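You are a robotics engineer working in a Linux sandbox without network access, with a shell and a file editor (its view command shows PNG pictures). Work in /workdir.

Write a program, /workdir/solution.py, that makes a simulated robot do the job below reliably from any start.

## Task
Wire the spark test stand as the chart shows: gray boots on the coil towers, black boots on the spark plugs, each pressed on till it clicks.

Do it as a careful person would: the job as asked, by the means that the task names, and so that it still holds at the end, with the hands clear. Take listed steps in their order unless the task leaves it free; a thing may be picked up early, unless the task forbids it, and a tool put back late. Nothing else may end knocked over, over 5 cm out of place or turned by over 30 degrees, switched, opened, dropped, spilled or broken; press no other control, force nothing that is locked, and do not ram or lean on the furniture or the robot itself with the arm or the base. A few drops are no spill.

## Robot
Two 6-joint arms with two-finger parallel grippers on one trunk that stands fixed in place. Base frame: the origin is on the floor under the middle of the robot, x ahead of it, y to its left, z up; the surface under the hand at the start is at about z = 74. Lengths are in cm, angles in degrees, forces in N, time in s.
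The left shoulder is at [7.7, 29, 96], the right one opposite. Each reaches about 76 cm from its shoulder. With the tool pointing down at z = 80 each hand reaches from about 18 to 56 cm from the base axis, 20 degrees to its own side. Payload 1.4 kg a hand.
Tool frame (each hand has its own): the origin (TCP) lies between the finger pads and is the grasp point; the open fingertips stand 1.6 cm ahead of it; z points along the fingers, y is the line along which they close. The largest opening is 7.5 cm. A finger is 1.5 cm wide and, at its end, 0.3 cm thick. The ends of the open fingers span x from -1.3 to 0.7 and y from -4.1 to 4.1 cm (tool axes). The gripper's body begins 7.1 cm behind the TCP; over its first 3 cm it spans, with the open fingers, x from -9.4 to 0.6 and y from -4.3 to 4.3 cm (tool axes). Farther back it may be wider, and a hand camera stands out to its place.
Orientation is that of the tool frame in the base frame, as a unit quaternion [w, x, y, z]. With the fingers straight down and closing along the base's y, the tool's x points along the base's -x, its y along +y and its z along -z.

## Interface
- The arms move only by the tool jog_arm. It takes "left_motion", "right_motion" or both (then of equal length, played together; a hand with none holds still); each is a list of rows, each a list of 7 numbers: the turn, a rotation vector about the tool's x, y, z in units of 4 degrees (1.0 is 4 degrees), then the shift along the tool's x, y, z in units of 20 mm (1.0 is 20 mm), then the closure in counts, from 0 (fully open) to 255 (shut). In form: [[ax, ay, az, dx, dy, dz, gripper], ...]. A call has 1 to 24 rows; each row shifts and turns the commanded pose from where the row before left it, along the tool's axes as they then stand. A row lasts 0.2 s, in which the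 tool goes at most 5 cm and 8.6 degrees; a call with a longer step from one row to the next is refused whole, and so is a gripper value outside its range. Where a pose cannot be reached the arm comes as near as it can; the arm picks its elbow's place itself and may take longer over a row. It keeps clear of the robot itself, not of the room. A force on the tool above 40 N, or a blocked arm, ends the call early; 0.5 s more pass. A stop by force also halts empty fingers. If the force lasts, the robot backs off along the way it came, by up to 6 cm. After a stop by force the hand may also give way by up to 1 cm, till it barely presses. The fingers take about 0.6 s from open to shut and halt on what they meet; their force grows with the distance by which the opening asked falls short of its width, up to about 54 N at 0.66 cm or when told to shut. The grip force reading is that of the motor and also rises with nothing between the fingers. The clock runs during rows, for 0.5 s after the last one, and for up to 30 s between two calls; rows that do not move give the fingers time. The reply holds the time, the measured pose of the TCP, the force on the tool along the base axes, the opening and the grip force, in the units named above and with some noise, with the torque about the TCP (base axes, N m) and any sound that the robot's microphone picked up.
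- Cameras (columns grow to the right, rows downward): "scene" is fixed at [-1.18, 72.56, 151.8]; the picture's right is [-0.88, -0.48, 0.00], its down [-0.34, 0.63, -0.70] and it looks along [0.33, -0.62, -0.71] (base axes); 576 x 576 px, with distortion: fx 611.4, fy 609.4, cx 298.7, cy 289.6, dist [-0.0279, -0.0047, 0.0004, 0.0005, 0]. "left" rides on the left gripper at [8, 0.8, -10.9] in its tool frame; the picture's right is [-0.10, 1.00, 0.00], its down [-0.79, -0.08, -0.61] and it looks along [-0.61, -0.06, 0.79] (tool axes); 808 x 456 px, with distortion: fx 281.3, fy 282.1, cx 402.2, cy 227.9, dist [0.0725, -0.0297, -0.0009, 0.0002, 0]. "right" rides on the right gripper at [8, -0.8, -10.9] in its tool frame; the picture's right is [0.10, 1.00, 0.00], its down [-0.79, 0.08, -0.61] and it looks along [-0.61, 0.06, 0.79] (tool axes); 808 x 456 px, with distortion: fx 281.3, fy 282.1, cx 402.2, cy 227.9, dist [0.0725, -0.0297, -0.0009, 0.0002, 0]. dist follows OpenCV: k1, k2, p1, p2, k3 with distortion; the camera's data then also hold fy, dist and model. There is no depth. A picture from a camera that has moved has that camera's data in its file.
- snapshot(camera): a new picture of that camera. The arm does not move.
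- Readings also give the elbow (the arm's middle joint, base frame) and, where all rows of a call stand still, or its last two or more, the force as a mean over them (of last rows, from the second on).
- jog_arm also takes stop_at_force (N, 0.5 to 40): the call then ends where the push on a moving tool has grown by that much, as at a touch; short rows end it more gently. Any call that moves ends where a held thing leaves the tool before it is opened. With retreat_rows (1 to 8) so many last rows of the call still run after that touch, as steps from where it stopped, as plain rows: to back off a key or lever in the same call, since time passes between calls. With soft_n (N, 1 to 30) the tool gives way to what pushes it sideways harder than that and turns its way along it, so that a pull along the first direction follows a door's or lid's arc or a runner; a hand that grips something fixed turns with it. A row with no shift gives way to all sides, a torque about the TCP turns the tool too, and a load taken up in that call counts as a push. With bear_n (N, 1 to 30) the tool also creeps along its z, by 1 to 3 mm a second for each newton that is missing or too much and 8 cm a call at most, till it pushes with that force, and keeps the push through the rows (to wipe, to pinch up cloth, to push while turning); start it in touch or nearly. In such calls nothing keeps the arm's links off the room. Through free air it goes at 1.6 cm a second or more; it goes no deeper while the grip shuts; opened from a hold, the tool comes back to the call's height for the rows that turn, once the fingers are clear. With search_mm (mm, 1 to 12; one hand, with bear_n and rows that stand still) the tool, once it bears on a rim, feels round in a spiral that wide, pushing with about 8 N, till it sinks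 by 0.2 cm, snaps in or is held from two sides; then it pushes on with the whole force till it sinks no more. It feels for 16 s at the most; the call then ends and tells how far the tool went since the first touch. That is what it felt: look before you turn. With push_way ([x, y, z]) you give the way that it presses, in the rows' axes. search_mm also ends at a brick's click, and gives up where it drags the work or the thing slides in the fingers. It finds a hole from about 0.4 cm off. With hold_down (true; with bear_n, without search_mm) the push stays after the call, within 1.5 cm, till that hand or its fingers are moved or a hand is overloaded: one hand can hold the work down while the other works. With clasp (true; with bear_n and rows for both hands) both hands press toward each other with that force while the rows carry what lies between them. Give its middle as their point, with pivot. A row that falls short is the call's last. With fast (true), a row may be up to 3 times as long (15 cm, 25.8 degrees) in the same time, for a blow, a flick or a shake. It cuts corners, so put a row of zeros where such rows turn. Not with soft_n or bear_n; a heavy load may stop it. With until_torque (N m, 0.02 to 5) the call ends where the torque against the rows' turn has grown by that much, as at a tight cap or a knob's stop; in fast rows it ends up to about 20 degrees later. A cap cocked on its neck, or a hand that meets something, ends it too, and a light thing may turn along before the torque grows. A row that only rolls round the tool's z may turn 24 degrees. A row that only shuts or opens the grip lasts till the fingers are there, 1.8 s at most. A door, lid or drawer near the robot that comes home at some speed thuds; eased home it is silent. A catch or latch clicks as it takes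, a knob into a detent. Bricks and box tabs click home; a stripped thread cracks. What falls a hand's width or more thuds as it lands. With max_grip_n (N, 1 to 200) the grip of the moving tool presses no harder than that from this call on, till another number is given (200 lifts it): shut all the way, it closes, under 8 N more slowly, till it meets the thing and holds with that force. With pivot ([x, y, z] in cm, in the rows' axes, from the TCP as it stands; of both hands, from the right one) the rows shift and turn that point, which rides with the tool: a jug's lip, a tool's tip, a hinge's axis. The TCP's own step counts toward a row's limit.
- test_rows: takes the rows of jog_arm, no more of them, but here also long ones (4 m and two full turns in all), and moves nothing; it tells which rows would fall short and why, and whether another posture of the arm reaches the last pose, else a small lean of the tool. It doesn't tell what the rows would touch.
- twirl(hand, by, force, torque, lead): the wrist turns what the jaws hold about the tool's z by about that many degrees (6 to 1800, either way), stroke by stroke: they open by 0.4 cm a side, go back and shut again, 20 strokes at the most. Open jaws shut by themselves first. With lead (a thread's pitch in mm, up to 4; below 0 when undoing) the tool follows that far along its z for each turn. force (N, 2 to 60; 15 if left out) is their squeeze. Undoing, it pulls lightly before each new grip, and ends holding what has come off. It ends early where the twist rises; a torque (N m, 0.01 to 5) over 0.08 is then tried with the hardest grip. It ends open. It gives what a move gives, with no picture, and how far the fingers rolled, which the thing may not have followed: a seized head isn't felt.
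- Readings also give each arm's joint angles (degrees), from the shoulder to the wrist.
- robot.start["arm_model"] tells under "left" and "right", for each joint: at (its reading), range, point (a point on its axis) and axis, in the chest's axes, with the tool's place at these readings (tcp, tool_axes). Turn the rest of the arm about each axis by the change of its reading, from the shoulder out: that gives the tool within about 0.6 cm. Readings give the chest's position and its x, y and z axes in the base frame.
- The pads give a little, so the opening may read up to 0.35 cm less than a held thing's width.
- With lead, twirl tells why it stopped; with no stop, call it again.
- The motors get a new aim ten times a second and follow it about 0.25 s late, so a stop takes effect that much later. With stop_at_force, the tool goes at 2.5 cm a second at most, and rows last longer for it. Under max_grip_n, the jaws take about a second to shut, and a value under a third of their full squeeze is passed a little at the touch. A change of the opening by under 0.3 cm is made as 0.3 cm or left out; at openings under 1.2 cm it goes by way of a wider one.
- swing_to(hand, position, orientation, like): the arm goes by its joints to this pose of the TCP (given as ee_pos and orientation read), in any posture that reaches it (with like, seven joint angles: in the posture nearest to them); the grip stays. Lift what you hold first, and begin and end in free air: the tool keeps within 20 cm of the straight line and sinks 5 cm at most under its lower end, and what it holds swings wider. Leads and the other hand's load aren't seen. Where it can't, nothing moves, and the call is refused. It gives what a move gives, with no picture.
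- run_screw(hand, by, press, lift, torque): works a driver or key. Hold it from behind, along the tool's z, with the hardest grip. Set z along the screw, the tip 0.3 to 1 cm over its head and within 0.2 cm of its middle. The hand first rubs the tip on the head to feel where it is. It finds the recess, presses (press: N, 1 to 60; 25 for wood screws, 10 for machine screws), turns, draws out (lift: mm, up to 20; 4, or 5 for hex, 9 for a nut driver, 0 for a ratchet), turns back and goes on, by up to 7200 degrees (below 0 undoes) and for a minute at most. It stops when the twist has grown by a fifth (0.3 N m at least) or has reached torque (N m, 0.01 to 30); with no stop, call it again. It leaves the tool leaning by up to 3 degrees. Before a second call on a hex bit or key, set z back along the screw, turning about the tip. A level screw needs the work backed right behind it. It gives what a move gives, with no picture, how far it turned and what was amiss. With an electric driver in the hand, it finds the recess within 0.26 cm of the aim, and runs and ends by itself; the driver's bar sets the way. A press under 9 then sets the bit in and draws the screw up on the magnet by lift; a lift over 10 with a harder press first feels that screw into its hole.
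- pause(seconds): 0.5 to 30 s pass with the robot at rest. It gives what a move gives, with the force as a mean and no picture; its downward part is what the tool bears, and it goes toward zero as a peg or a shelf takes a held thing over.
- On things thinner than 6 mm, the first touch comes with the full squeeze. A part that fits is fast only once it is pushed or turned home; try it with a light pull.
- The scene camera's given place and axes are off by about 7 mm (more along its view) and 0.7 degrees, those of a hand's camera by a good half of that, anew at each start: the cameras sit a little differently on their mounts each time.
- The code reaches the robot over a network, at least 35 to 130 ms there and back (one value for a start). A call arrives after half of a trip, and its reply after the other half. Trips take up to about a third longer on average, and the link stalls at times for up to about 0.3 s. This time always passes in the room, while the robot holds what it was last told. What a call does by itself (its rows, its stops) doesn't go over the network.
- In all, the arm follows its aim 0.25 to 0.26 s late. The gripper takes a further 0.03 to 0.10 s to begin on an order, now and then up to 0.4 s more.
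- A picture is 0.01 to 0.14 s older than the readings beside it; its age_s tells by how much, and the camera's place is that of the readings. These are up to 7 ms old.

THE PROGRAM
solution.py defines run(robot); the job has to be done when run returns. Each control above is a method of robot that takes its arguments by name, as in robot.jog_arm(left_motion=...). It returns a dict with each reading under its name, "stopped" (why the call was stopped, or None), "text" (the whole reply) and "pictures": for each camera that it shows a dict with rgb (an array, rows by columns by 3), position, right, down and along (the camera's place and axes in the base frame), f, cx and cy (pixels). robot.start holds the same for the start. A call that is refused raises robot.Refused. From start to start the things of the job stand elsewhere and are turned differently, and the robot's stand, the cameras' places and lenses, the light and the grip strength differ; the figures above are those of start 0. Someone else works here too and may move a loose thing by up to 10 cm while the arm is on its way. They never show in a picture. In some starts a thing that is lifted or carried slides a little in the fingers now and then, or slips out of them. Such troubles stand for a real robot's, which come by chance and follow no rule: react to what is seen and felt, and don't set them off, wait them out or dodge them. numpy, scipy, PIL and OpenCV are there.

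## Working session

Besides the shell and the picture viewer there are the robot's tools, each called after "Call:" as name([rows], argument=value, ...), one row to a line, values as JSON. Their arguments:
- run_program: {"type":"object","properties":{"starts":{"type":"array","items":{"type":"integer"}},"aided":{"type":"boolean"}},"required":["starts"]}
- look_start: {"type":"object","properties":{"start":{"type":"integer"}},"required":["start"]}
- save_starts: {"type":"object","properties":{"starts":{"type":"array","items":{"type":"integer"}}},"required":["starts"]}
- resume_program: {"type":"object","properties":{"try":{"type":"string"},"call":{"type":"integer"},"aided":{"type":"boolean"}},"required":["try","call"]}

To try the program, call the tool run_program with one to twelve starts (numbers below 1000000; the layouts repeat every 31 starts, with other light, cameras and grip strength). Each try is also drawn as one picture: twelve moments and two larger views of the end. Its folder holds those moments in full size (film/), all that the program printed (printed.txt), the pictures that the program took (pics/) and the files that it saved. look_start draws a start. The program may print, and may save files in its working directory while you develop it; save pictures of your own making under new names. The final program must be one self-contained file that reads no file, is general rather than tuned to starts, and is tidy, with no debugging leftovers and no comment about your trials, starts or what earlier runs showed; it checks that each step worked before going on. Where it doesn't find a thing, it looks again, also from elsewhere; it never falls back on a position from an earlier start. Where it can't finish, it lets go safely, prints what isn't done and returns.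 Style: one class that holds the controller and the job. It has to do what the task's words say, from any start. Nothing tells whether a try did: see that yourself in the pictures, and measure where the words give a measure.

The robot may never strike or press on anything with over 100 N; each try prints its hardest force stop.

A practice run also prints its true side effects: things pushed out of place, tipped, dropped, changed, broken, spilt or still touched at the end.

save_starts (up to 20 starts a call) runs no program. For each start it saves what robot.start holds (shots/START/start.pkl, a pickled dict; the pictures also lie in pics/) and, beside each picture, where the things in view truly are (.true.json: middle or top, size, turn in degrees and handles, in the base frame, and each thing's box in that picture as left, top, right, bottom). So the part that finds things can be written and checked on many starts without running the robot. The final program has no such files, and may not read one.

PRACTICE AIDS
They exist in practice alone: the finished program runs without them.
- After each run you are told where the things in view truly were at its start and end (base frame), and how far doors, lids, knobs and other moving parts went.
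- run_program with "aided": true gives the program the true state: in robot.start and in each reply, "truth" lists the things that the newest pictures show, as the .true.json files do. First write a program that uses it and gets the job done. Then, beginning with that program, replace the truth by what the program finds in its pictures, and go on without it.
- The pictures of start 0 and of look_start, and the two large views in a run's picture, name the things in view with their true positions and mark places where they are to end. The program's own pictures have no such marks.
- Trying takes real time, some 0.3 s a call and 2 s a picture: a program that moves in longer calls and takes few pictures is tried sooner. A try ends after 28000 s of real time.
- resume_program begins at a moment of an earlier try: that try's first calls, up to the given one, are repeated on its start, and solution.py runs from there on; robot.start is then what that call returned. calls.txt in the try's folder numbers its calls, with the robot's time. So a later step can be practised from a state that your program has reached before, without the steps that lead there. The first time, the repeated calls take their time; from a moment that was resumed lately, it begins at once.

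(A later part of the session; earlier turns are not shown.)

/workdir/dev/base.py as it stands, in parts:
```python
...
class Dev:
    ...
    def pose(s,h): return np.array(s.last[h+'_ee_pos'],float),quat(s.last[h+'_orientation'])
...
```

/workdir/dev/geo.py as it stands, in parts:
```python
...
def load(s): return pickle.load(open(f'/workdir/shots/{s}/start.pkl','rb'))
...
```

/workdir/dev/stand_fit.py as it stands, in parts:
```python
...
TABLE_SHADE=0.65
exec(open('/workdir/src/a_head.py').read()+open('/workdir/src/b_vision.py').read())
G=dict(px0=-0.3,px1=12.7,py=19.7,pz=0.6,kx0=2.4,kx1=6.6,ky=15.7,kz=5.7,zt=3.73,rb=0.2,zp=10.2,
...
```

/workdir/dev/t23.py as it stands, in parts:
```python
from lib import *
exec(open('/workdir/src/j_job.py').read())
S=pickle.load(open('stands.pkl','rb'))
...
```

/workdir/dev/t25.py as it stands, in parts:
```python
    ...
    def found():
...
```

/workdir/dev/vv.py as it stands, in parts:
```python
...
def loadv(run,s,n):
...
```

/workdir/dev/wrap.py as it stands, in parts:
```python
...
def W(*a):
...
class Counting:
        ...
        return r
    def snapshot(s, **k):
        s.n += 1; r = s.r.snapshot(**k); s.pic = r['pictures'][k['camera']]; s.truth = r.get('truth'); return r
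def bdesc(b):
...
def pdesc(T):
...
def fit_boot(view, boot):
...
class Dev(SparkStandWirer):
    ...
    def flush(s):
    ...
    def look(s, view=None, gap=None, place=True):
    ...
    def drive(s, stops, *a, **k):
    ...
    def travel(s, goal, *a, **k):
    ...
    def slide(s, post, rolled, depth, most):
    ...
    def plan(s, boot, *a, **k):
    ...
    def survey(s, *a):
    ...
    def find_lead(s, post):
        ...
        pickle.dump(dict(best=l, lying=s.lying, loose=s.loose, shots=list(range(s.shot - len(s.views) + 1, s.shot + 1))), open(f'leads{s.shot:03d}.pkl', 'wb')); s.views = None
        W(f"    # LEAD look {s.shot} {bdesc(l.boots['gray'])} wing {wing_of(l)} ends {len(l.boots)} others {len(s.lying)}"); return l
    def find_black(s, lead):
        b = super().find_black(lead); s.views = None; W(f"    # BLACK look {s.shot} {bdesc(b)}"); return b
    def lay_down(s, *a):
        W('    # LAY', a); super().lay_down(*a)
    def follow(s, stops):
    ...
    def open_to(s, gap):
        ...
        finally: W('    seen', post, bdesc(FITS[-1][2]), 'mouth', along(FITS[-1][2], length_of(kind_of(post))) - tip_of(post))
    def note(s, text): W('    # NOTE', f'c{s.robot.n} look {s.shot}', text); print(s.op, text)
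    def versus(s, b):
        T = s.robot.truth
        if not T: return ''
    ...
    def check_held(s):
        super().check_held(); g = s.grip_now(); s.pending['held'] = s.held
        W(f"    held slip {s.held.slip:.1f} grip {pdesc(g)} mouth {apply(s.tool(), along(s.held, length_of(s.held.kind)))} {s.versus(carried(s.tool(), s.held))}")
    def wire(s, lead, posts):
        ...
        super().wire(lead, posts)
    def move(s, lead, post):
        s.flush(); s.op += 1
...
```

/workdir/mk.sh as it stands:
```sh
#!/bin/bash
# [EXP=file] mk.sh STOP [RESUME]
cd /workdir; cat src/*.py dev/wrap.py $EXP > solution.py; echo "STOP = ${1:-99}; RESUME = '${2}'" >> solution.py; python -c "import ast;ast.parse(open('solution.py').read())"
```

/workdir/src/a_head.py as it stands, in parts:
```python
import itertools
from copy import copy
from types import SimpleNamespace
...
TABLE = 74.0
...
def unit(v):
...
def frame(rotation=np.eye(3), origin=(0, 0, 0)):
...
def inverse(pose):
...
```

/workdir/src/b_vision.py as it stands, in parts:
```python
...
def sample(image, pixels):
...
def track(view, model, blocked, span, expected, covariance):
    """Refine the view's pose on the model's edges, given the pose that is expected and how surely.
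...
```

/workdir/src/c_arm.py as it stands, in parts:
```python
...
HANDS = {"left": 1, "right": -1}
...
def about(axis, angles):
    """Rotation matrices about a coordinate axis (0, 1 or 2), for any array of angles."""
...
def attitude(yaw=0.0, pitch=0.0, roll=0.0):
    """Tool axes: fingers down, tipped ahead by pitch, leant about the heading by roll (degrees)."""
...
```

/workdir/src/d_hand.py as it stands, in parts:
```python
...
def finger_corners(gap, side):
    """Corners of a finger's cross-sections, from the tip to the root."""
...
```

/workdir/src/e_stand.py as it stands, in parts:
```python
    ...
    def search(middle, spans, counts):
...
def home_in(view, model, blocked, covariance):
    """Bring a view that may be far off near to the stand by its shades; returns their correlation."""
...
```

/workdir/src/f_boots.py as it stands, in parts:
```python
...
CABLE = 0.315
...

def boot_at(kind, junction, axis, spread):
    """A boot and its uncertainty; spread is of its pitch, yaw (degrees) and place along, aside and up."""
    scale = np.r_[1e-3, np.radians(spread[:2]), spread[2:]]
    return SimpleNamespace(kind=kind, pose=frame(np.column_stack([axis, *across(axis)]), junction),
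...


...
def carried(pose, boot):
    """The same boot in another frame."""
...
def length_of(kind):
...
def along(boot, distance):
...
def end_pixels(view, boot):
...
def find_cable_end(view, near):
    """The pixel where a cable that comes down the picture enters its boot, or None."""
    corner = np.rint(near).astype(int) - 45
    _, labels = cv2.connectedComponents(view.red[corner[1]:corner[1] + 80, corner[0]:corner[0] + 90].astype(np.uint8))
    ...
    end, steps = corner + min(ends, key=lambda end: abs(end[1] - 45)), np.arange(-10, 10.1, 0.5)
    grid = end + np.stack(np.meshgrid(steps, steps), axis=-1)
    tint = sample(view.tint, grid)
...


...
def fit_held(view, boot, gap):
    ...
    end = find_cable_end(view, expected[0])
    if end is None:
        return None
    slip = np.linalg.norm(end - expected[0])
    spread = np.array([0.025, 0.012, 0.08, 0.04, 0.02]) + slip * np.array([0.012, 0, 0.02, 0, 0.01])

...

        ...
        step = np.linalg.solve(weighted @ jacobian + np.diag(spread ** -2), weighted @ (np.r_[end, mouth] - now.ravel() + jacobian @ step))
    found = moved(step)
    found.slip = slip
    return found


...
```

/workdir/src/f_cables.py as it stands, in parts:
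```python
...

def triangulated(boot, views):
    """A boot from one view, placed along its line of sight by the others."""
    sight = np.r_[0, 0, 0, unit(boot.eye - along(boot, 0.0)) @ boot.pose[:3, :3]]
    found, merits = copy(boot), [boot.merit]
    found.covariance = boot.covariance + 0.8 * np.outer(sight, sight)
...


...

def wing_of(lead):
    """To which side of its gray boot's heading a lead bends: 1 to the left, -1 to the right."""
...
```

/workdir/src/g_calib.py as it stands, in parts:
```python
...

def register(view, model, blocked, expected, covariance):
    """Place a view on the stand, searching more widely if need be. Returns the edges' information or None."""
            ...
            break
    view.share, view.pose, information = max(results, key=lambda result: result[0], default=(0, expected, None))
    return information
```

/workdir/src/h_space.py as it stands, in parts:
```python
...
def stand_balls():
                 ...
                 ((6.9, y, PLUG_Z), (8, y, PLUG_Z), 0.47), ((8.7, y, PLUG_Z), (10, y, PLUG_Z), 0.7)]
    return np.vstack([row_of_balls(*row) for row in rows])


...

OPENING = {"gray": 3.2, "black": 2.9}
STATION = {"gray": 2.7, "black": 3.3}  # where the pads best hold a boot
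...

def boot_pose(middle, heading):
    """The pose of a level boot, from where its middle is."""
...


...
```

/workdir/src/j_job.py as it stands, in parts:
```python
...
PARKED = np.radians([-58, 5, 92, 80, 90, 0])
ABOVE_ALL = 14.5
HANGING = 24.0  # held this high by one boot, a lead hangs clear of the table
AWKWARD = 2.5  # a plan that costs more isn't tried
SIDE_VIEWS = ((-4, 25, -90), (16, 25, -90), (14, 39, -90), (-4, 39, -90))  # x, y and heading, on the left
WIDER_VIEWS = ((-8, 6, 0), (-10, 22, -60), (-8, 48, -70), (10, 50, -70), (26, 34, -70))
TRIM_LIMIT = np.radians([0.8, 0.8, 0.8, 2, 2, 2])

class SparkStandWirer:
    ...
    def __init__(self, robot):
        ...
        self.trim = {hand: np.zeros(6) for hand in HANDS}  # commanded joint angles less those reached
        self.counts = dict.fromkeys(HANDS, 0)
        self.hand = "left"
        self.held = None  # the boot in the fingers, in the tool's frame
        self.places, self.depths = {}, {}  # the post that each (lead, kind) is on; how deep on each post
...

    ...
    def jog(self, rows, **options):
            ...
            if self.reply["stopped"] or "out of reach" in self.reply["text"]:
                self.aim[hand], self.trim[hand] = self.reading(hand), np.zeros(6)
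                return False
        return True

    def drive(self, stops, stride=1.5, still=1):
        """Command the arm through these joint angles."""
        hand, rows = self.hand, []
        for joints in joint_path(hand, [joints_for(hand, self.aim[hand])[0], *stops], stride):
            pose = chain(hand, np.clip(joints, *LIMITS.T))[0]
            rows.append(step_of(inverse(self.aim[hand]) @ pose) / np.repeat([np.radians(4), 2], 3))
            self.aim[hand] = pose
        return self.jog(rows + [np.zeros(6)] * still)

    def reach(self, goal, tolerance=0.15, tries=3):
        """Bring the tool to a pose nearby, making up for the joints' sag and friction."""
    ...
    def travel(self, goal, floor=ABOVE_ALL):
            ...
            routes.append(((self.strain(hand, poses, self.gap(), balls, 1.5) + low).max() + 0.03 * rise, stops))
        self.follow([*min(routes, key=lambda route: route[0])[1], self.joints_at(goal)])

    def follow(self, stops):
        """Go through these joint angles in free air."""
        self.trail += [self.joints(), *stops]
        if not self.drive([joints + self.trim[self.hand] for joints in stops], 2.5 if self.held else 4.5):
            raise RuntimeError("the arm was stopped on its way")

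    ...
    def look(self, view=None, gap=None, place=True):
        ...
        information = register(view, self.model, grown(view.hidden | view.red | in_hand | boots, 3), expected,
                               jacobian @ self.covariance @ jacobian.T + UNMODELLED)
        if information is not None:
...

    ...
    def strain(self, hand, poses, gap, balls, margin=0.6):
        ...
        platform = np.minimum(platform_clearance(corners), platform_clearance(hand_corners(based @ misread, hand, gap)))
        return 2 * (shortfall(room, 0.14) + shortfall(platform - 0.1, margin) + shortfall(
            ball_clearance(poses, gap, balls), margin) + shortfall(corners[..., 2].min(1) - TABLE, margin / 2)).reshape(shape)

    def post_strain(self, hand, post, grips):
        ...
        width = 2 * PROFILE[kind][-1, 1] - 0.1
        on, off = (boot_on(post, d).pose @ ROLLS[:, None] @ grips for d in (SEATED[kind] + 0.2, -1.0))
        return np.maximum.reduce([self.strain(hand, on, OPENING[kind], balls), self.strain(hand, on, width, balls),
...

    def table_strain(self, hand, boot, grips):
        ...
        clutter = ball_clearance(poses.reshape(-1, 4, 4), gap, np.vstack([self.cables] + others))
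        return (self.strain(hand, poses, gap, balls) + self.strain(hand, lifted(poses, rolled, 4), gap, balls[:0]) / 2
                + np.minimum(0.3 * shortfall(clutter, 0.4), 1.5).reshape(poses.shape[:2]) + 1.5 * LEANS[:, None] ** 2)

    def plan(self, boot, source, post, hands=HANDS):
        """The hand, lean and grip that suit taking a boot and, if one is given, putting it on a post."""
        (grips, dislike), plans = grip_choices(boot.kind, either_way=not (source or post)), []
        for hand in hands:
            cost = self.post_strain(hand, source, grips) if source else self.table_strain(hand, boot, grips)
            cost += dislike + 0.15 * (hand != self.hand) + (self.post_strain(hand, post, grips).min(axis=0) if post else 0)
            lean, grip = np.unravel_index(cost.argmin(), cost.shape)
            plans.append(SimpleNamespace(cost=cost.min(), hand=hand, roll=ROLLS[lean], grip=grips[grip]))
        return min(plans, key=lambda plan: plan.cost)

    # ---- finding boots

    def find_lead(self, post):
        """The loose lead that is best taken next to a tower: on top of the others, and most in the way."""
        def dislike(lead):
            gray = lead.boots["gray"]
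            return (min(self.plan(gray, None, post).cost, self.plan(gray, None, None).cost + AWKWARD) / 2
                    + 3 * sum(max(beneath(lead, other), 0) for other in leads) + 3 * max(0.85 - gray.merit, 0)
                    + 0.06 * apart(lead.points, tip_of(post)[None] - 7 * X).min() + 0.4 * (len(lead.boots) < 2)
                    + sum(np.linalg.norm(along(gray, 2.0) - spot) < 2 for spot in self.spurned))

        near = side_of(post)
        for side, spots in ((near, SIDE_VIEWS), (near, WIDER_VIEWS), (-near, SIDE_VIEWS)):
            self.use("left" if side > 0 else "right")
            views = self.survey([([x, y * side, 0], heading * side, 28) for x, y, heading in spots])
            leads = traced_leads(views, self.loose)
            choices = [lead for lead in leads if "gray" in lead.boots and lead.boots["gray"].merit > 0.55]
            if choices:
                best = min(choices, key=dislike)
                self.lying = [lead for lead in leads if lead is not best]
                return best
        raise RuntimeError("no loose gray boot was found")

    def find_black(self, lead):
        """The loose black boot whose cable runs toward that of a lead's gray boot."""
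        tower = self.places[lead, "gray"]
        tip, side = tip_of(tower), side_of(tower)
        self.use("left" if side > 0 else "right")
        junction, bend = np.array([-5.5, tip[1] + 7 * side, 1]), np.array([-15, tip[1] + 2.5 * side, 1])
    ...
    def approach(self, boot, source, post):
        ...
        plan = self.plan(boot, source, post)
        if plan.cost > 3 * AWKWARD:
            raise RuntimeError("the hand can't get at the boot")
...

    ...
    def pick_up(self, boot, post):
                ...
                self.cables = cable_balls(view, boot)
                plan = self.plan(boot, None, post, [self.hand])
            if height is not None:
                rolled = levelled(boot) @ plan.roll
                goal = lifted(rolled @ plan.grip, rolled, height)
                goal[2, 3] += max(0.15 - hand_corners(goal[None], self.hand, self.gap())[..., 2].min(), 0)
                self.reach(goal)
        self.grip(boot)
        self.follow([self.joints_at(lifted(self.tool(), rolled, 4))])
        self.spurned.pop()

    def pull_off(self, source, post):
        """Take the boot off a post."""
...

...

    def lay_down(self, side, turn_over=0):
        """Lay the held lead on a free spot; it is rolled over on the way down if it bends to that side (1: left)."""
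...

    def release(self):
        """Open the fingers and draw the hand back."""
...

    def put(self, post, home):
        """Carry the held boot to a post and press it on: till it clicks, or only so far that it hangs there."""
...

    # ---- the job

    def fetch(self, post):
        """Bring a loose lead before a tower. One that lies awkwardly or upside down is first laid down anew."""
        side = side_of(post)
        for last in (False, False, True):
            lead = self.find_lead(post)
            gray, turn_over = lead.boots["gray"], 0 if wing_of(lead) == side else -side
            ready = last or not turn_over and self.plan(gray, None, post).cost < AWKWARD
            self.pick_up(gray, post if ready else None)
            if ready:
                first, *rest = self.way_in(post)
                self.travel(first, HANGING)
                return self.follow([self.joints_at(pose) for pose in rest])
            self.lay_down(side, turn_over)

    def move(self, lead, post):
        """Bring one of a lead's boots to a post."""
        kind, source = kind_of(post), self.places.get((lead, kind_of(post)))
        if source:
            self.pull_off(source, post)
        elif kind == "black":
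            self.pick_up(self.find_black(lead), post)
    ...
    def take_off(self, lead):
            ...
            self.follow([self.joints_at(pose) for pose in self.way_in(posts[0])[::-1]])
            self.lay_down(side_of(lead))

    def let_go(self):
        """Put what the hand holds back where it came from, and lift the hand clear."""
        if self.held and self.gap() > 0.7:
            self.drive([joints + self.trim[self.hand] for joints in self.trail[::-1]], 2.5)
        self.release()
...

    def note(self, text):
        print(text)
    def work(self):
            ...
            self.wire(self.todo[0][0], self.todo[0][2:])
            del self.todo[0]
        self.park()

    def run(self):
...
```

```bash
cd /workdir; cp -r src old/src_v20; python - <<'E'
def sub(p,pairs):
    s=open(p).read()
    for a,b in pairs:
        if isinstance(a,tuple):
            i=s.index(a[0]); j=s.index(a[1],i); s=s[:i]+b+s[j:]
        else:
            assert s.count(a)==1,(a,s.count(a)); s=s.replace(a,b)
    open(p,'w').write(s)
open('dev/sub.py','w').write('''def sub(p,pairs):
    s=open(p).read()
    for a,b in pairs:
        if isinstance(a,tuple):
            i=s.index(a[0]); j=s.index(a[1],i); s=s[:i]+b+s[j:]
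        else:
            assert s.count(a)==1,(a,s.count(a)); s=s.replace(a,b)
    open(p,'w').write(s)
''')
sub('src/f_boots.py',[
(('    corner = np.rint(near).astype(int) - 45','    grid = end + np.stack'),'''    spots = near + np.array(list(itertools.product(range(-9, 10), range(-40, 31))))
    spots = spots[((sample(view.redness, spots[:, None] + STUB[:, :2]) > 0.5) == STUB[:, 2]).all(axis=1)]
    if not len(spots):
        return None
    apart_from = np.linalg.norm(spots - spots[np.linalg.norm(spots - near, axis=1).argmin()], axis=1)
    end, steps = spots[apart_from < 7].mean(axis=0), np.arange(-10, 10.1, 0.5)
'''),
('''

def boot_at(''','''
STUB = np.array([(0, -1.5, 1), (-2, -4, 1), (2, -4, 1), (0, -8, 1),  # pixels about a held cable's end; 1: red is due
                 (0, 2.5, 0), (0, 6, 0), (-5, 3, 0), (5, 3, 0), (-9, 0, 0), (9, 0, 0)])


def boot_at('''),
('''    if end is None:
        return None
    slip''','''    if end is None:  # another cable may cover it
        return boot if sample(view.redness, expected[:1] - [0, 4])[0] > 0.5 else None
    slip'''),
('''    found = moved(step)
    found.slip = slip
    return found
''','''    return moved(step)
'''),
])
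sub('src/g_calib.py',[
(('def register(','    view.share, view.pose'),'''def register(view, model, blocked, expected, covariance, widely):
    """Place a view on the stand, if allowed also far from where it is expected. Returns the edges' information."""
    reach = np.linalg.norm(expected[:3, 3] - [5, np.clip(expected[1, 3], -15, 15), 5])
    doubt = view.focal[0] * np.sqrt(np.trace(covariance[:2, :2]) + np.trace(covariance[3:5, 3:5]) / reach ** 2)
    results = []
    for spread in [covariance] * int(doubt < 9) + [covariance + 25 * UNMODELLED] * int(widely or doubt >= 9):
        view.pose, starts = expected, [expected]
        if spread is not covariance:
            if home_in(view, model, blocked, spread) < 0.5:
                break
            starts = [frame(origin=shift * Y) @ view.pose for shift in (0, 4, -4)]
        for view.pose in starts:
            share, count, information = track(view, model, blocked, 10, expected, spread)
            if share > 0.55 and count >= 30:
                results.append((share, view.pose, information))
        if results and max(result[0] for result in results) > 0.7:
            break
''')])
sub('src/h_space.py',[
('''    return np.vstack([row_of_balls(*row) for row in rows])
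''','''    chart = [(28 + z / 2, y, z, 2) for y in range(-24, 25, 3) for z in range(1, 26, 3)]  # as near as it may stand
    return np.vstack([row_of_balls(*row) for row in rows] + chart)
'''),
('''def boot_pose(middle, heading):''','''def pinch_choices(lead):
    """Tool poses that pinch a lead's cable near its bend, the points pinched, and how much each is disliked."""
    node, yaw, pitch, lean = np.array(list(itertools.product(
        range(11, 40), (0, 180), (0, 12, 24, 36), (0, 10, -10, 20, -20)))).T
    ways = unit(lead.points[node + 2] - lead.points[node - 2])
    axes = attitude(np.degrees(np.arctan2(ways[:, 1], ways[:, 0])) + yaw, pitch, lean)
    dislike = ((node - 25) / 16) ** 2 + (pitch / 70) ** 2 + (lean / 30) ** 2 + 2 * ways[:, 2] ** 4
    return frame(axes, lead.points[node] - 0.3 * axes[..., 2]), node, dislike


def off_table(poses, gap, height):
    """Tool poses, each raised as far as it takes to keep the fingertips at a height."""
    tips = np.vstack([finger_corners(gap, side)[0] for side in (1, -1)])
    lowest = (poses[..., 2, :3] @ tips.T).min(axis=-1) + poses[..., 2, 3]
    return frame(origin=np.multiply.outer(np.maximum(height - lowest, 0), Z)) @ poses


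def boot_pose(middle, heading):'''),
('OPENING = {"gray": 3.2, "black": 2.9}','OPENING = {"gray": 3.2, "black": 2.9, "cable": 2.1}'),
])
sub('src/f_cables.py',[
('''def wing_of(lead):''','''def lie_of(lead):
    """A level frame between a lead's boots; its x points away from the bend."""
    middle = lead.points[[2, -3]].mean(axis=0)
    way = middle - lead.points[20:31].mean(axis=0)
    return boot_pose([*middle[:2], 1.0], np.arctan2(way[1], way[0]))


def wing_of(lead):''')])
sub('src/j_job.py',[
('AWKWARD = 2.5  # a plan that costs more isn\'t tried','AWKWARD, BLOCKED = 1.2, 5.0  # costs of a plan: from here on it is avoided, and from there on never tried'),
('TRIM_LIMIT = np.radians([0.8, 0.8, 0.8, 2, 2, 2])','TRIM_LIMIT = np.radians([1, 1, 1.2, 3.5, 3.5, 3.5])'),
('''        self.counts = dict.fromkeys(HANDS, 0)
''','''        self.counts = dict.fromkeys(HANDS, 0)
        self.adrift = set()  # hands whose commanded pose is known only roughly, since they were stopped
'''),
('''                self.aim[hand], self.trim[hand] = self.reading(hand), np.zeros(6)
                return False
        return True
''','''                self.aim[hand], self.trim[hand] = self.reading(hand), np.zeros(6)
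                self.adrift.add(hand)
                return False
        return True

    def anchor(self):
        """Give the commanded pose outright, so that it is known exactly again."""
        hand, aim = self.hand, self.aim[self.hand]
        with suppress(self.robot.Refused):
            self.reply = self.robot.swing_to(
                hand=hand, position=aim[:3, 3].tolist(), like=self.reply[hand + "_joint angles"],
                orientation=np.roll(Rotation.from_matrix(aim[:3, :3]).as_quat(), 1).tolist())
            self.adrift.remove(hand)
'''),
('''        self.follow([*min(routes, key=lambda route: route[0])[1], self.joints_at(goal)])
''','''        self.follow([*min(routes, key=lambda route: route[0])[1], self.joints_at(goal)])
        if hand in self.adrift and not self.held:
            self.anchor()
'''),
('''        self.trail += [self.joints(), *stops]
''','''        self.trail += [self.joints(), *stops]
        self.trim[self.hand] *= 0.3
'''),
('''jacobian @ self.covariance @ jacobian.T + UNMODELLED)''','''jacobian @ self.covariance @ jacobian.T + UNMODELLED,
                               widely=sum(seen.hand == hand for seen in self.sightings) < 6)'''),
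('''        return 2 * (shortfall(room, 0.14) + shortfall(platform - 0.1, margin) + shortfall(
            ball_clearance(poses, gap, balls), margin) + shortfall(corners[..., 2].min(1) - TABLE, margin / 2)).reshape(shape)
''','''        heights = corners[..., 2] - TABLE
        return 2 * (shortfall(room, 0.14) + shortfall(platform - 0.1, margin)
                    + shortfall(ball_clearance(poses, gap, balls), margin)
                    + shortfall(heights.min(axis=1), margin / 2) + shortfall(heights[:, :8].min(axis=1), 3)).reshape(shape)
'''),
('for d in (SEATED[kind] + 0.2, -1.0))','for d in (SEATED[kind] + 0.2, -STAND_OFF))'),
('ABOVE_ALL = 14.5\n','STAND_OFF = 1.3  # how far before a post a boot is brought to its height\nABOVE_ALL = 14.5\n'),
('self.strain(hand, lifted(poses, rolled, 4), gap, balls[:0]) / 2','self.strain(hand, lifted(poses, rolled, 4.5), gap, balls) / 2'),
(('    def plan(self, boot','    # ---- finding boots'),'''    def plan(self, boot, source, post, hands=HANDS):
        """The hand, lean and grip that suit taking a boot and, if one is given, putting it on a post.

        The cost leaves out what the post alone would cost.
        """
        (grips, dislike), plans, least = grip_choices(boot.kind, either_way=not (source or post)), [], np.inf
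        for hand in hands:
            ahead = dislike + (self.post_strain(hand, post, grips).min(axis=0) if post else 0)
            cost = self.post_strain(hand, source, grips) if source else self.table_strain(hand, boot, grips)
            cost, least = cost + ahead + 0.15 * (hand != self.hand), min(least, ahead.min())
            lean, grip = np.unravel_index(cost.argmin(), cost.shape)
            plans.append(SimpleNamespace(cost=cost.min(), hand=hand, roll=ROLLS[lean], grip=grips[grip]))
        best = min(plans, key=lambda plan: plan.cost)
        best.cost -= least
        return best

    def plan_pinch(self, lead):
        """Where the present hand best takes a lead by its cable."""
        (poses, nodes, dislike), gap, balls = pinch_choices(lead), OPENING["cable"], self.obstacles()
        poses = off_table(poses, gap, 0.3)
        clutter = np.vstack([np.c_[other.points, GIRTH] for other in [lead] + self.lying])
        cost = (dislike + self.strain(self.hand, poses, gap, balls, 1.2) + self.failures_at(lead.points[nodes])
                + self.strain(self.hand, frame(origin=4 * Z) @ poses, gap, balls, 1.2) / 2
                + np.minimum(0.5 * shortfall(ball_clearance(poses, gap, clutter), 0.6), 3))
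        best = cost.argmin()
        return SimpleNamespace(cost=cost[best], pose=poses[best], cable=lead.points[nodes[best] - 2:nodes[best] + 3])

    def failures_at(self, points):
        return sum(np.linalg.norm(points - spot, axis=-1) < 2 for spot in self.spurned)

    def bother(self, lead, post):
        """How hard it is to take a lead by its gray boot and, if one is given, put that on a post."""
        gray = lead.boots.get("gray")
        if not gray:
            return BLOCKED
        return self.plan(gray, None, post).cost + 0.7 * self.failures_at(along(gray, 2.0)) + 4 * max(0.8 - gray.merit, 0)

'''),
(('    def find_lead(self, post):','    def find_black('),'''    def find_lead(self, post):
        """The loose lead that is best taken next to a tower: on top of the others, and most in the way."""
        def dislike(lead):
            return (min(self.bother(lead, post), 2) / 2 + 3 * sum(max(beneath(lead, other), 0) for other in leads)
                    + 0.06 * apart(lead.points, tip_of(post)[None] - 7 * X).min() + self.failures_at(lead.points).max() / 2
                    + 1.5 * (len(lead.boots) < 2) + 3 * ("gray" not in lead.boots))

        near = side_of(post)
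        fixed_ends = np.array([along(boot, -1.0) for boot in self.mounted()] + [99 * X])
        for side, spots in ((near, SIDE_VIEWS), (near, WIDER_VIEWS), (-near, SIDE_VIEWS)):
            self.use("left" if side > 0 else "right")
            views = self.survey([([x, y * side, 0], heading * side, 28) for x, y, heading in spots])
            leads = traced_leads(views, [boot for boot in self.loose if boot.merit > 0.55])
            choices = [lead for lead in leads if np.linalg.norm(lead.points[:, None] - fixed_ends, axis=2).min() > 1.5]
            if choices:
                best = min(choices, key=dislike)
                self.lying = [lead for lead in leads if lead is not best]
                return best
        raise RuntimeError("no loose lead was found")

'''),
('        if plan.cost > 3 * AWKWARD:','        if plan.cost > BLOCKED:'),
('''                plan = self.plan(boot, None, post, [self.hand])
''','''                plan = self.plan(boot, None, post, [self.hand])
                if plan.cost > BLOCKED:
                    raise RuntimeError("the hand can't get at the boot")
'''),
(('                goal = lifted(rolled @ plan.grip, rolled, height)','        self.grip(boot)\n        self.follow'),'''                self.reach(off_table(lifted(rolled @ plan.grip, rolled, height), self.gap(), 0.15))
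'''),
('''    def pull_off(self, source, post):''','''    def pinch(self, lead, plan):
        """Take a lead by its cable; returns the tool's pose relative to the lead."""
        if plan.cost > BLOCKED:
            raise RuntimeError("the hand can't get at the lead")
        self.spurned.append(plan.cable[2])
        self.open_to(OPENING["cable"])
        self.travel(frame(origin=4 * Z) @ plan.pose)
        view, shifts = self.look(), np.outer(np.arange(-1.5, 1.51, 0.1), unit(plan.pose[:3, 1] * [1, 1, 0]))
        misfit = np.nan_to_num(off_cable(view, plan.cable + shifts[:, None]), nan=0.5) @ [0.1, 0.25, 0.3, 0.25, 0.1]
        best = (misfit + 0.1 * (shifts ** 2).sum(axis=1)).argmin()
        if misfit[best] > 0.4:
            raise RuntimeError("the cable isn't where it was seen")
        goal = frame(origin=shifts[best]) @ plan.pose
        self.reach(frame(origin=0.8 * Z) @ goal, 0.2)
        self.drive([self.joints_at(frame(origin=-0.6 * Z) @ goal) + self.trim[self.hand]])
        self.open_to(0)
        if not 0.12 < self.gap() < 0.85:
            raise RuntimeError("the fingers missed the cable")
        grip = inverse(lie_of(lead)) @ self.tool()
        self.held, self.trail = carried(inverse(self.tool()), next(iter(lead.boots.values()))), [self.joints()]
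        self.follow([self.joints_at(frame(origin=4 * Z) @ self.tool())])
        self.spurned.pop()
        return grip

    def pull_off(self, source, post):'''),
(('    def lay_down(self, side','    def release('),'''    def lay_down(self, side, grip, drift, roll=0.0):
        """Lay the held lead on a free spot. The hand, rolled so far, comes down along a drift (ahead, to the left)."""
        spots = np.array(list(itertools.product(range(-9, 16, 2), side * np.arange(22, 39, 4), -side * np.radians([90, 70, 110, 45]))))
        poses = boot_pose(np.c_[spots[:, :2], np.full(len(spots), 2.5 if roll else 1.6)], spots[:, 2])
        outline = np.array([(x, y * side, 0, 1) for x in range(-16, 6, 2) for y in (-2, 1.5, 5)])
        taken = np.vstack([self.fixed[:, :3]] + [lead.points for lead in self.lying])
        outlines = (outline @ np.swapaxes(poses, 1, 2))[..., :3]
        crowding = [shortfall(apart(points, taken).min(axis=1), 3).mean() + shortfall(points[:, 0].min() + 14, 4)
                    for points in outlines]
        low = poses @ frame(about(0, roll)) @ grip
        high = frame(origin=(HANGING - 3 - grip[2, 3] / 2) * Z - poses[:, :3, :2] @ drift) @ low
        retaken = poses @ frame(attitude(0, 15), [2, 0, 1])
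        strain = sum(self.strain(self.hand, ends, 3.2, self.obstacles(), 1.0) for ends in (low, high, retaken))
        best = (strain + 6 * np.array(crowding) + 0.01 * np.hypot(spots[:, 0] + 3, abs(spots[:, 1]) - 26)).argmin()
        self.travel(high[best], HANGING - 2)
        self.follow([self.joints_at(pose) for pose in (frame(origin=-7 * Z) @ high[best], low[best])])
        self.release()

'''),
(('    def put(self, post, home):','    # ---- the job'),'''    def line_up(self, post, rolled, shift):
        """Bring the held boot's mouth just before a post's tip, so much above it; returns whether it is there."""
        self.reach(frame(origin=-STAND_OFF * X) @ rolled @ self.grip_now(), 0.3, 2)
        for _ in range(3):
            self.reach(frame(origin=-0.6 * X) @ rolled @ self.grip_now(), 0.1, 4)
            self.check_held()
            miss = np.linalg.norm(self.mouth(post)[1:] - [0, shift])
            if miss < 0.17:
                break
        return miss < 0.35

    def put(self, post, home):
        """Carry the held boot to a post and press it on: till it clicks, or only so far that it hangs there."""
        kind = self.held.kind
        roll = ROLLS[self.post_strain(self.hand, post, self.grip_now()[None]).argmin()]
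        rolled = boot_on(post, 0).pose @ roll
        before = frame(origin=-STAND_OFF * X) @ rolled @ self.grip_now()
        if kind == "black":
            self.travel(lifted(before, rolled, 3))
        else:
            self.travel(before, 0)
        self.check_held()
        for shift in (0, 0.2, -0.2, 0.4, -0.4):
            shifted = frame(origin=shift * Z) @ rolled
            if not self.line_up(post, shifted, shift):
                self.trim[self.hand] *= 0
                continue
            reached = self.slide(post, shifted, 3.2 if home else HUNG[kind], 38 if home else 17)
            if self.clicked or (not home and reached > 0.8):
                self.depths[post] = SEATED[kind] if self.clicked else reached
                break
            self.slide(post, shifted, -0.5, 25)
        else:
            raise RuntimeError("the boot wouldn't go on")
        self.held = None
        self.open_to(OPENING[kind])
        self.reach(lifted(self.tool(), rolled, 5), 1)

'''),
(('    def fetch(self, post):','    def move('),'''    def fetch(self, post):
        """Bring a loose lead before a tower. One that lies awkwardly or upside down is first laid down anew."""
        side = side_of(post)
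        for patience in (4, 3, 2, 1, 0):
            lead = self.find_lead(post)
            upside_down = patience > 1 and "gray" in lead.boots and wing_of(lead) != side
            if not upside_down and self.bother(lead, post) < AWKWARD + 2 * (patience < 2):
                self.pick_up(lead.boots["gray"], post)
                first, *rest = self.way_in(post)
                self.travel(first, HANGING)
                return self.follow([self.joints_at(pose) for pose in rest])
            pinch = self.plan_pinch(lead)
            if self.bother(lead, None) > pinch.cost + (AWKWARD if upside_down else 0.4):
                self.lay_down(side, self.pinch(lead, pinch), (-8, 0))
            else:
                self.pick_up(lead.boots["gray"], None)
                self.lay_down(side, self.grip_now(), (0, -9 * side if upside_down else -2 * side), 1.05 * side * upside_down)
        raise RuntimeError("no lead could be laid ready")

'''),
('            self.lay_down(side_of(lead))','            self.lay_down(side_of(lead), self.grip_now(), (0, -2 * side_of(lead)))'),
('''        if self.held and self.gap() > 0.7:
            self.drive''','''        if self.held and self.gap() > 0.12:
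            self.drive'''),
('''    def note(self, text):''','''    def inspect(self):
        """Look along the stand; returns how deep each boot is on its post, where that could be seen."""
        best = {}
        for y in (-12, -6, 0, 6, 12):
            self.use("left" if self.errors[13] + y > 0 else "right")
            self.travel(self.viewpoint([1, y, 6], 0, 21), 17)
            view = self.look()
            for post in self.depths:
                if abs(tip_of(post)[1] - y) < 9:
                    boot = fit_boot(view, boot_on(post, SEATED[kind_of(post)]))
                    best[post] = max(best.get(post, (-9,)), (boot.merit, *(along(boot, length_of(boot.kind)) - tip_of(post))))
        return best

    def note(self, text):'''),
('''            del self.todo[0]
        self.park()''','''            del self.todo[0]
        self.inspect()
        self.park()'''),
])
sub('src/f_cables.py',[('\n\n\ndef triangulated','\nGIRTH = np.r_[1.0, 1, 1, 0.9, 0.7, [CABLE] * NODES, 0.7, 0.9, 1, 1, 1]  # radii along a lead, from mouth to mouth\n\n\ndef triangulated')])
sub('src/a_head.py',[('from copy import copy','from contextlib import suppress\nfrom copy import copy')])
sub('dev/wrap.py',[
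('    def snapshot(s, **k):','''    def swing_to(s, **k):
        s.n += 1; W('      !! swing', s.n); return s.r.swing_to(**k)
    def snapshot(s, **k):'''),
("""        super().check_held(); g = s.grip_now(); s.pending['held'] = s.held""","""        old = s.held; super().check_held(); g = s.grip_now(); s.pending['held'] = s.held; s.pending['held0'] = old"""),
("held slip {s.held.slip:.1f}","held {'COVERED' if old is s.held else 'moved'} {np.linalg.norm(along(old, 4.5) - along(s.held, 4.5)):.2f}"),
("""{bdesc(l.boots['gray'])} wing {wing_of(l)} ends""","""{bdesc(l.boots.get('gray') or l.boots['black'])} wing {'gray' in l.boots and wing_of(l)} ends"""),
("W('    # LAY', a); super().lay_down(*a)","""W('    # LAY', a[0], a[2:]); super().lay_down(*a)
    def plan_pinch(s, lead):
        p = super().plan_pinch(lead); W(f"    # PINCHPLAN cost {p.cost:.2f} {pdesc(p.pose)}"); return p
    def pinch(s, lead, plan):
        W(f"    # PINCH look {s.shot + 1}"); return super().pinch(lead, plan)
    def inspect(s):
        s.flush(); s.op += 1; W(f'== op {s.op} inspect look {s.shot + 1}')
        b = super().inspect(); W('    # INSPECT', ' '.join(f"{k}:{v[0]:.2f}/{v[1]:.2f}" for k, v in sorted(b.items()))); return b"""),
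("def note(s, text): W('    # NOTE', f'c{s.robot.n} look {s.shot}', text); print(s.op, text)","""def note(s, text):
        W('    # NOTE', f'c{s.robot.n} look {s.shot}', text); print(s.op, text); s.notes = getattr(s, 'notes', 0) + 1
        if s.notes >= 5: raise KeyboardInterrupt"""),
])
E
cat > dev/t32.py <<'E'
from vv import *
import re
new=find_cable_end
exec(open('/workdir/old/src_v20/f_boots.py').read().split('def find_cable_end')[1].split('def mouth_evidence')[0].join(['def old_end','']))
D=[];
for f in sorted(glob.glob('/workdir/runs/020_*/v*.pkl')+glob.glob('/workdir/runs/01[678]_*/v*.pkl')):
    run,s,n=re.search(r'runs/(\d+)_start(\d+)/v(\d+)',f).groups()
    if pickle.load(open(f,'rb'))['held'] is None: continue
    v,d=loadv(run,s,int(n)); v.pose=d['mount']; e=end_pixels(v,d['held'])[0]
    a,b=old_end(v,e),new(v,e)
    if a is None or b is None or np.linalg.norm(a-b)>0.6: print(run,s,n,d['held'].kind,None if a is None else a-e,None if b is None else b-e, sample(v.redness,e[None]-[0,4]))
    else: D.append(b-a)
print(len(D),np.mean(D,0),np.std(D,0))
E
cd dev; python t32.py
```

```text
016 9 018 black [0.57 0.08] [-0.07  0.14] [1.]
017 2 010 gray None [0.23 4.87] [1.]
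020 24 206 gray None None [1.]
020 24 214 gray None [-2.14  5.45] [1.]
020 24 222 gray None None [1.]
020 24 230 gray None None [1.]
020 24 238 gray None None [1.]
020 5 155 gray None [-1.09  3.21] [1.]
020 5 163 gray None [-1.72  3.79] [1.]
020 5 171 gray None [-1.45  2.83] [1.]
020 5 186 gray None [-1.61  3.39] [1.]
020 5 194 gray None [-0.54  2.13] [1.]
236 [-0.01  0.01] [0.06 0.05]
```

```bash
cd /workdir; cat > dev/xd.py <<'E'
class Dev(Dev):
    def all_leads(s, side):
        s.use("left" if side > 0 else "right")
        views = s.survey([([x, y * side, 0], h * side, 28) for x, y, h in SIDE_VIEWS])
        L = traced_leads(views, [b for b in s.loose if b.merit > 0.55]); s.flush()
        pickle.dump(dict(best=None, lying=L, loose=s.loose, shots=list(range(s.shot - 3, s.shot + 1))), open(f'leads{s.shot:03d}.pkl', 'wb'))
        return L
    def run(s):
        s.calibrate_hands()
        for side, post in ((1, 'B'), (-1, 'G')):
            s.op += 1; W(f'== op {s.op} side {side} look {s.shot + 1}')
            L = s.all_leads(side)
            B = [s.bother(l, post) for l in L]; U = [max(beneath(l, o) for o in L) for l in L]; Wg = ['gray' in l.boots and wing_of(l) * side for l in L]
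            for l, b, u, w in zip(L, B, U, Wg): W(f"    # lead {bdesc(l.boots.get('gray') or l.boots['black'])} bother {b:.1f} under {u:.1f} wing {w} apex {l.points[25]}")
            k = int(np.argmax([min(b, 6) - 6 * (u > 0.2) + 7 * (w == -1) for b, u, w in zip(B, U, Wg)])); lead = L[k]; s.lying = [l for l in L if l is not lead]
            if B[k] < 1.2 and Wg[k] != -1: continue
            try:
                if Wg[k] == -1 and s.bother(lead, None) < 2:
                    s.pick_up(lead.boots['gray'], None); s.lay_down(side, s.grip_now(), (0, -9 * side), 1.05 * side)
                else:
                    s.lay_down(side, s.pinch(lead, s.plan_pinch(lead)), (-8, 0))
            except RuntimeError as e:
                s.note(str(e)); s.let_go()
            for l in s.all_leads(side): W(f"    # after {bdesc(l.boots.get('gray') or l.boots['black'])} wing {'gray' in l.boots and wing_of(l) * side} apex {l.points[25]}")
E
EXP=dev/xd.py ./mk.sh 99; timeout 500 python dev/mock.py; tail -5 /tmp/mock/log.txt | cut -c1-220; cat dev/bird.py
```

```text
ValueError: attempt to get argmax of an empty sequence
op 1 t 0.0 real 6 {}
    result = getattr(arr, method)(*args, **kwds)
ValueError: attempt to get argmax of an empty sequence

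== end 0.0 6.181663751602173
from vv import *
def bird(views,side,k=7,z=.5,xr=(32,-18),yr=(52,6)):
    xs,ys=np.arange(xr[0],xr[1],-1/k),side*np.arange(yr[0],yr[1],-1/k)[::side]; P=np.stack([*np.meshgrid(xs,ys,indexing='ij'),np.full((len(xs),len(ys)),z)],-1)
    out=np.zeros(P.shape,np.uint8); best=np.full(P.shape[:2],1e9)
    for v in views:
        px=project(v,P); d=np.linalg.norm(P-v.pose[:3,3],axis=-1); d[flagged(grown(v.hidden,3),px)]=1e9
        c=cv2.remap(bgr(v),px[...,0].astype(np.float32),px[...,1].astype(np.float32),cv2.INTER_LINEAR); u=d<best; out[u]=c[u]; best[u]=d[u]
    return out,lambda p:np.stack([(ys[0]-np.asarray(p)[...,1])*k,(xs[0]-np.asarray(p)[...,0])*k],-1)
def sides(run,s):
    L=[loadv(run,s,n) for n in range(5,13)]
    return {1:L[:4],-1:L[4:]}
if __name__=='__main__':
    ims=[];lab=[]
    for s in (0,2,7,9,12,16,18,21,25,26,27,30):
        for side,L in sides(19,s).items():
            ims.append(bird([v for v,d in L],side,5.6)[0]); lab.append(f'{s}'+'RL'[side>0]); print(s,side,[(round(d['share'],2)) for v,d in L],end=';')
    show(ims,6,1,lab)
```

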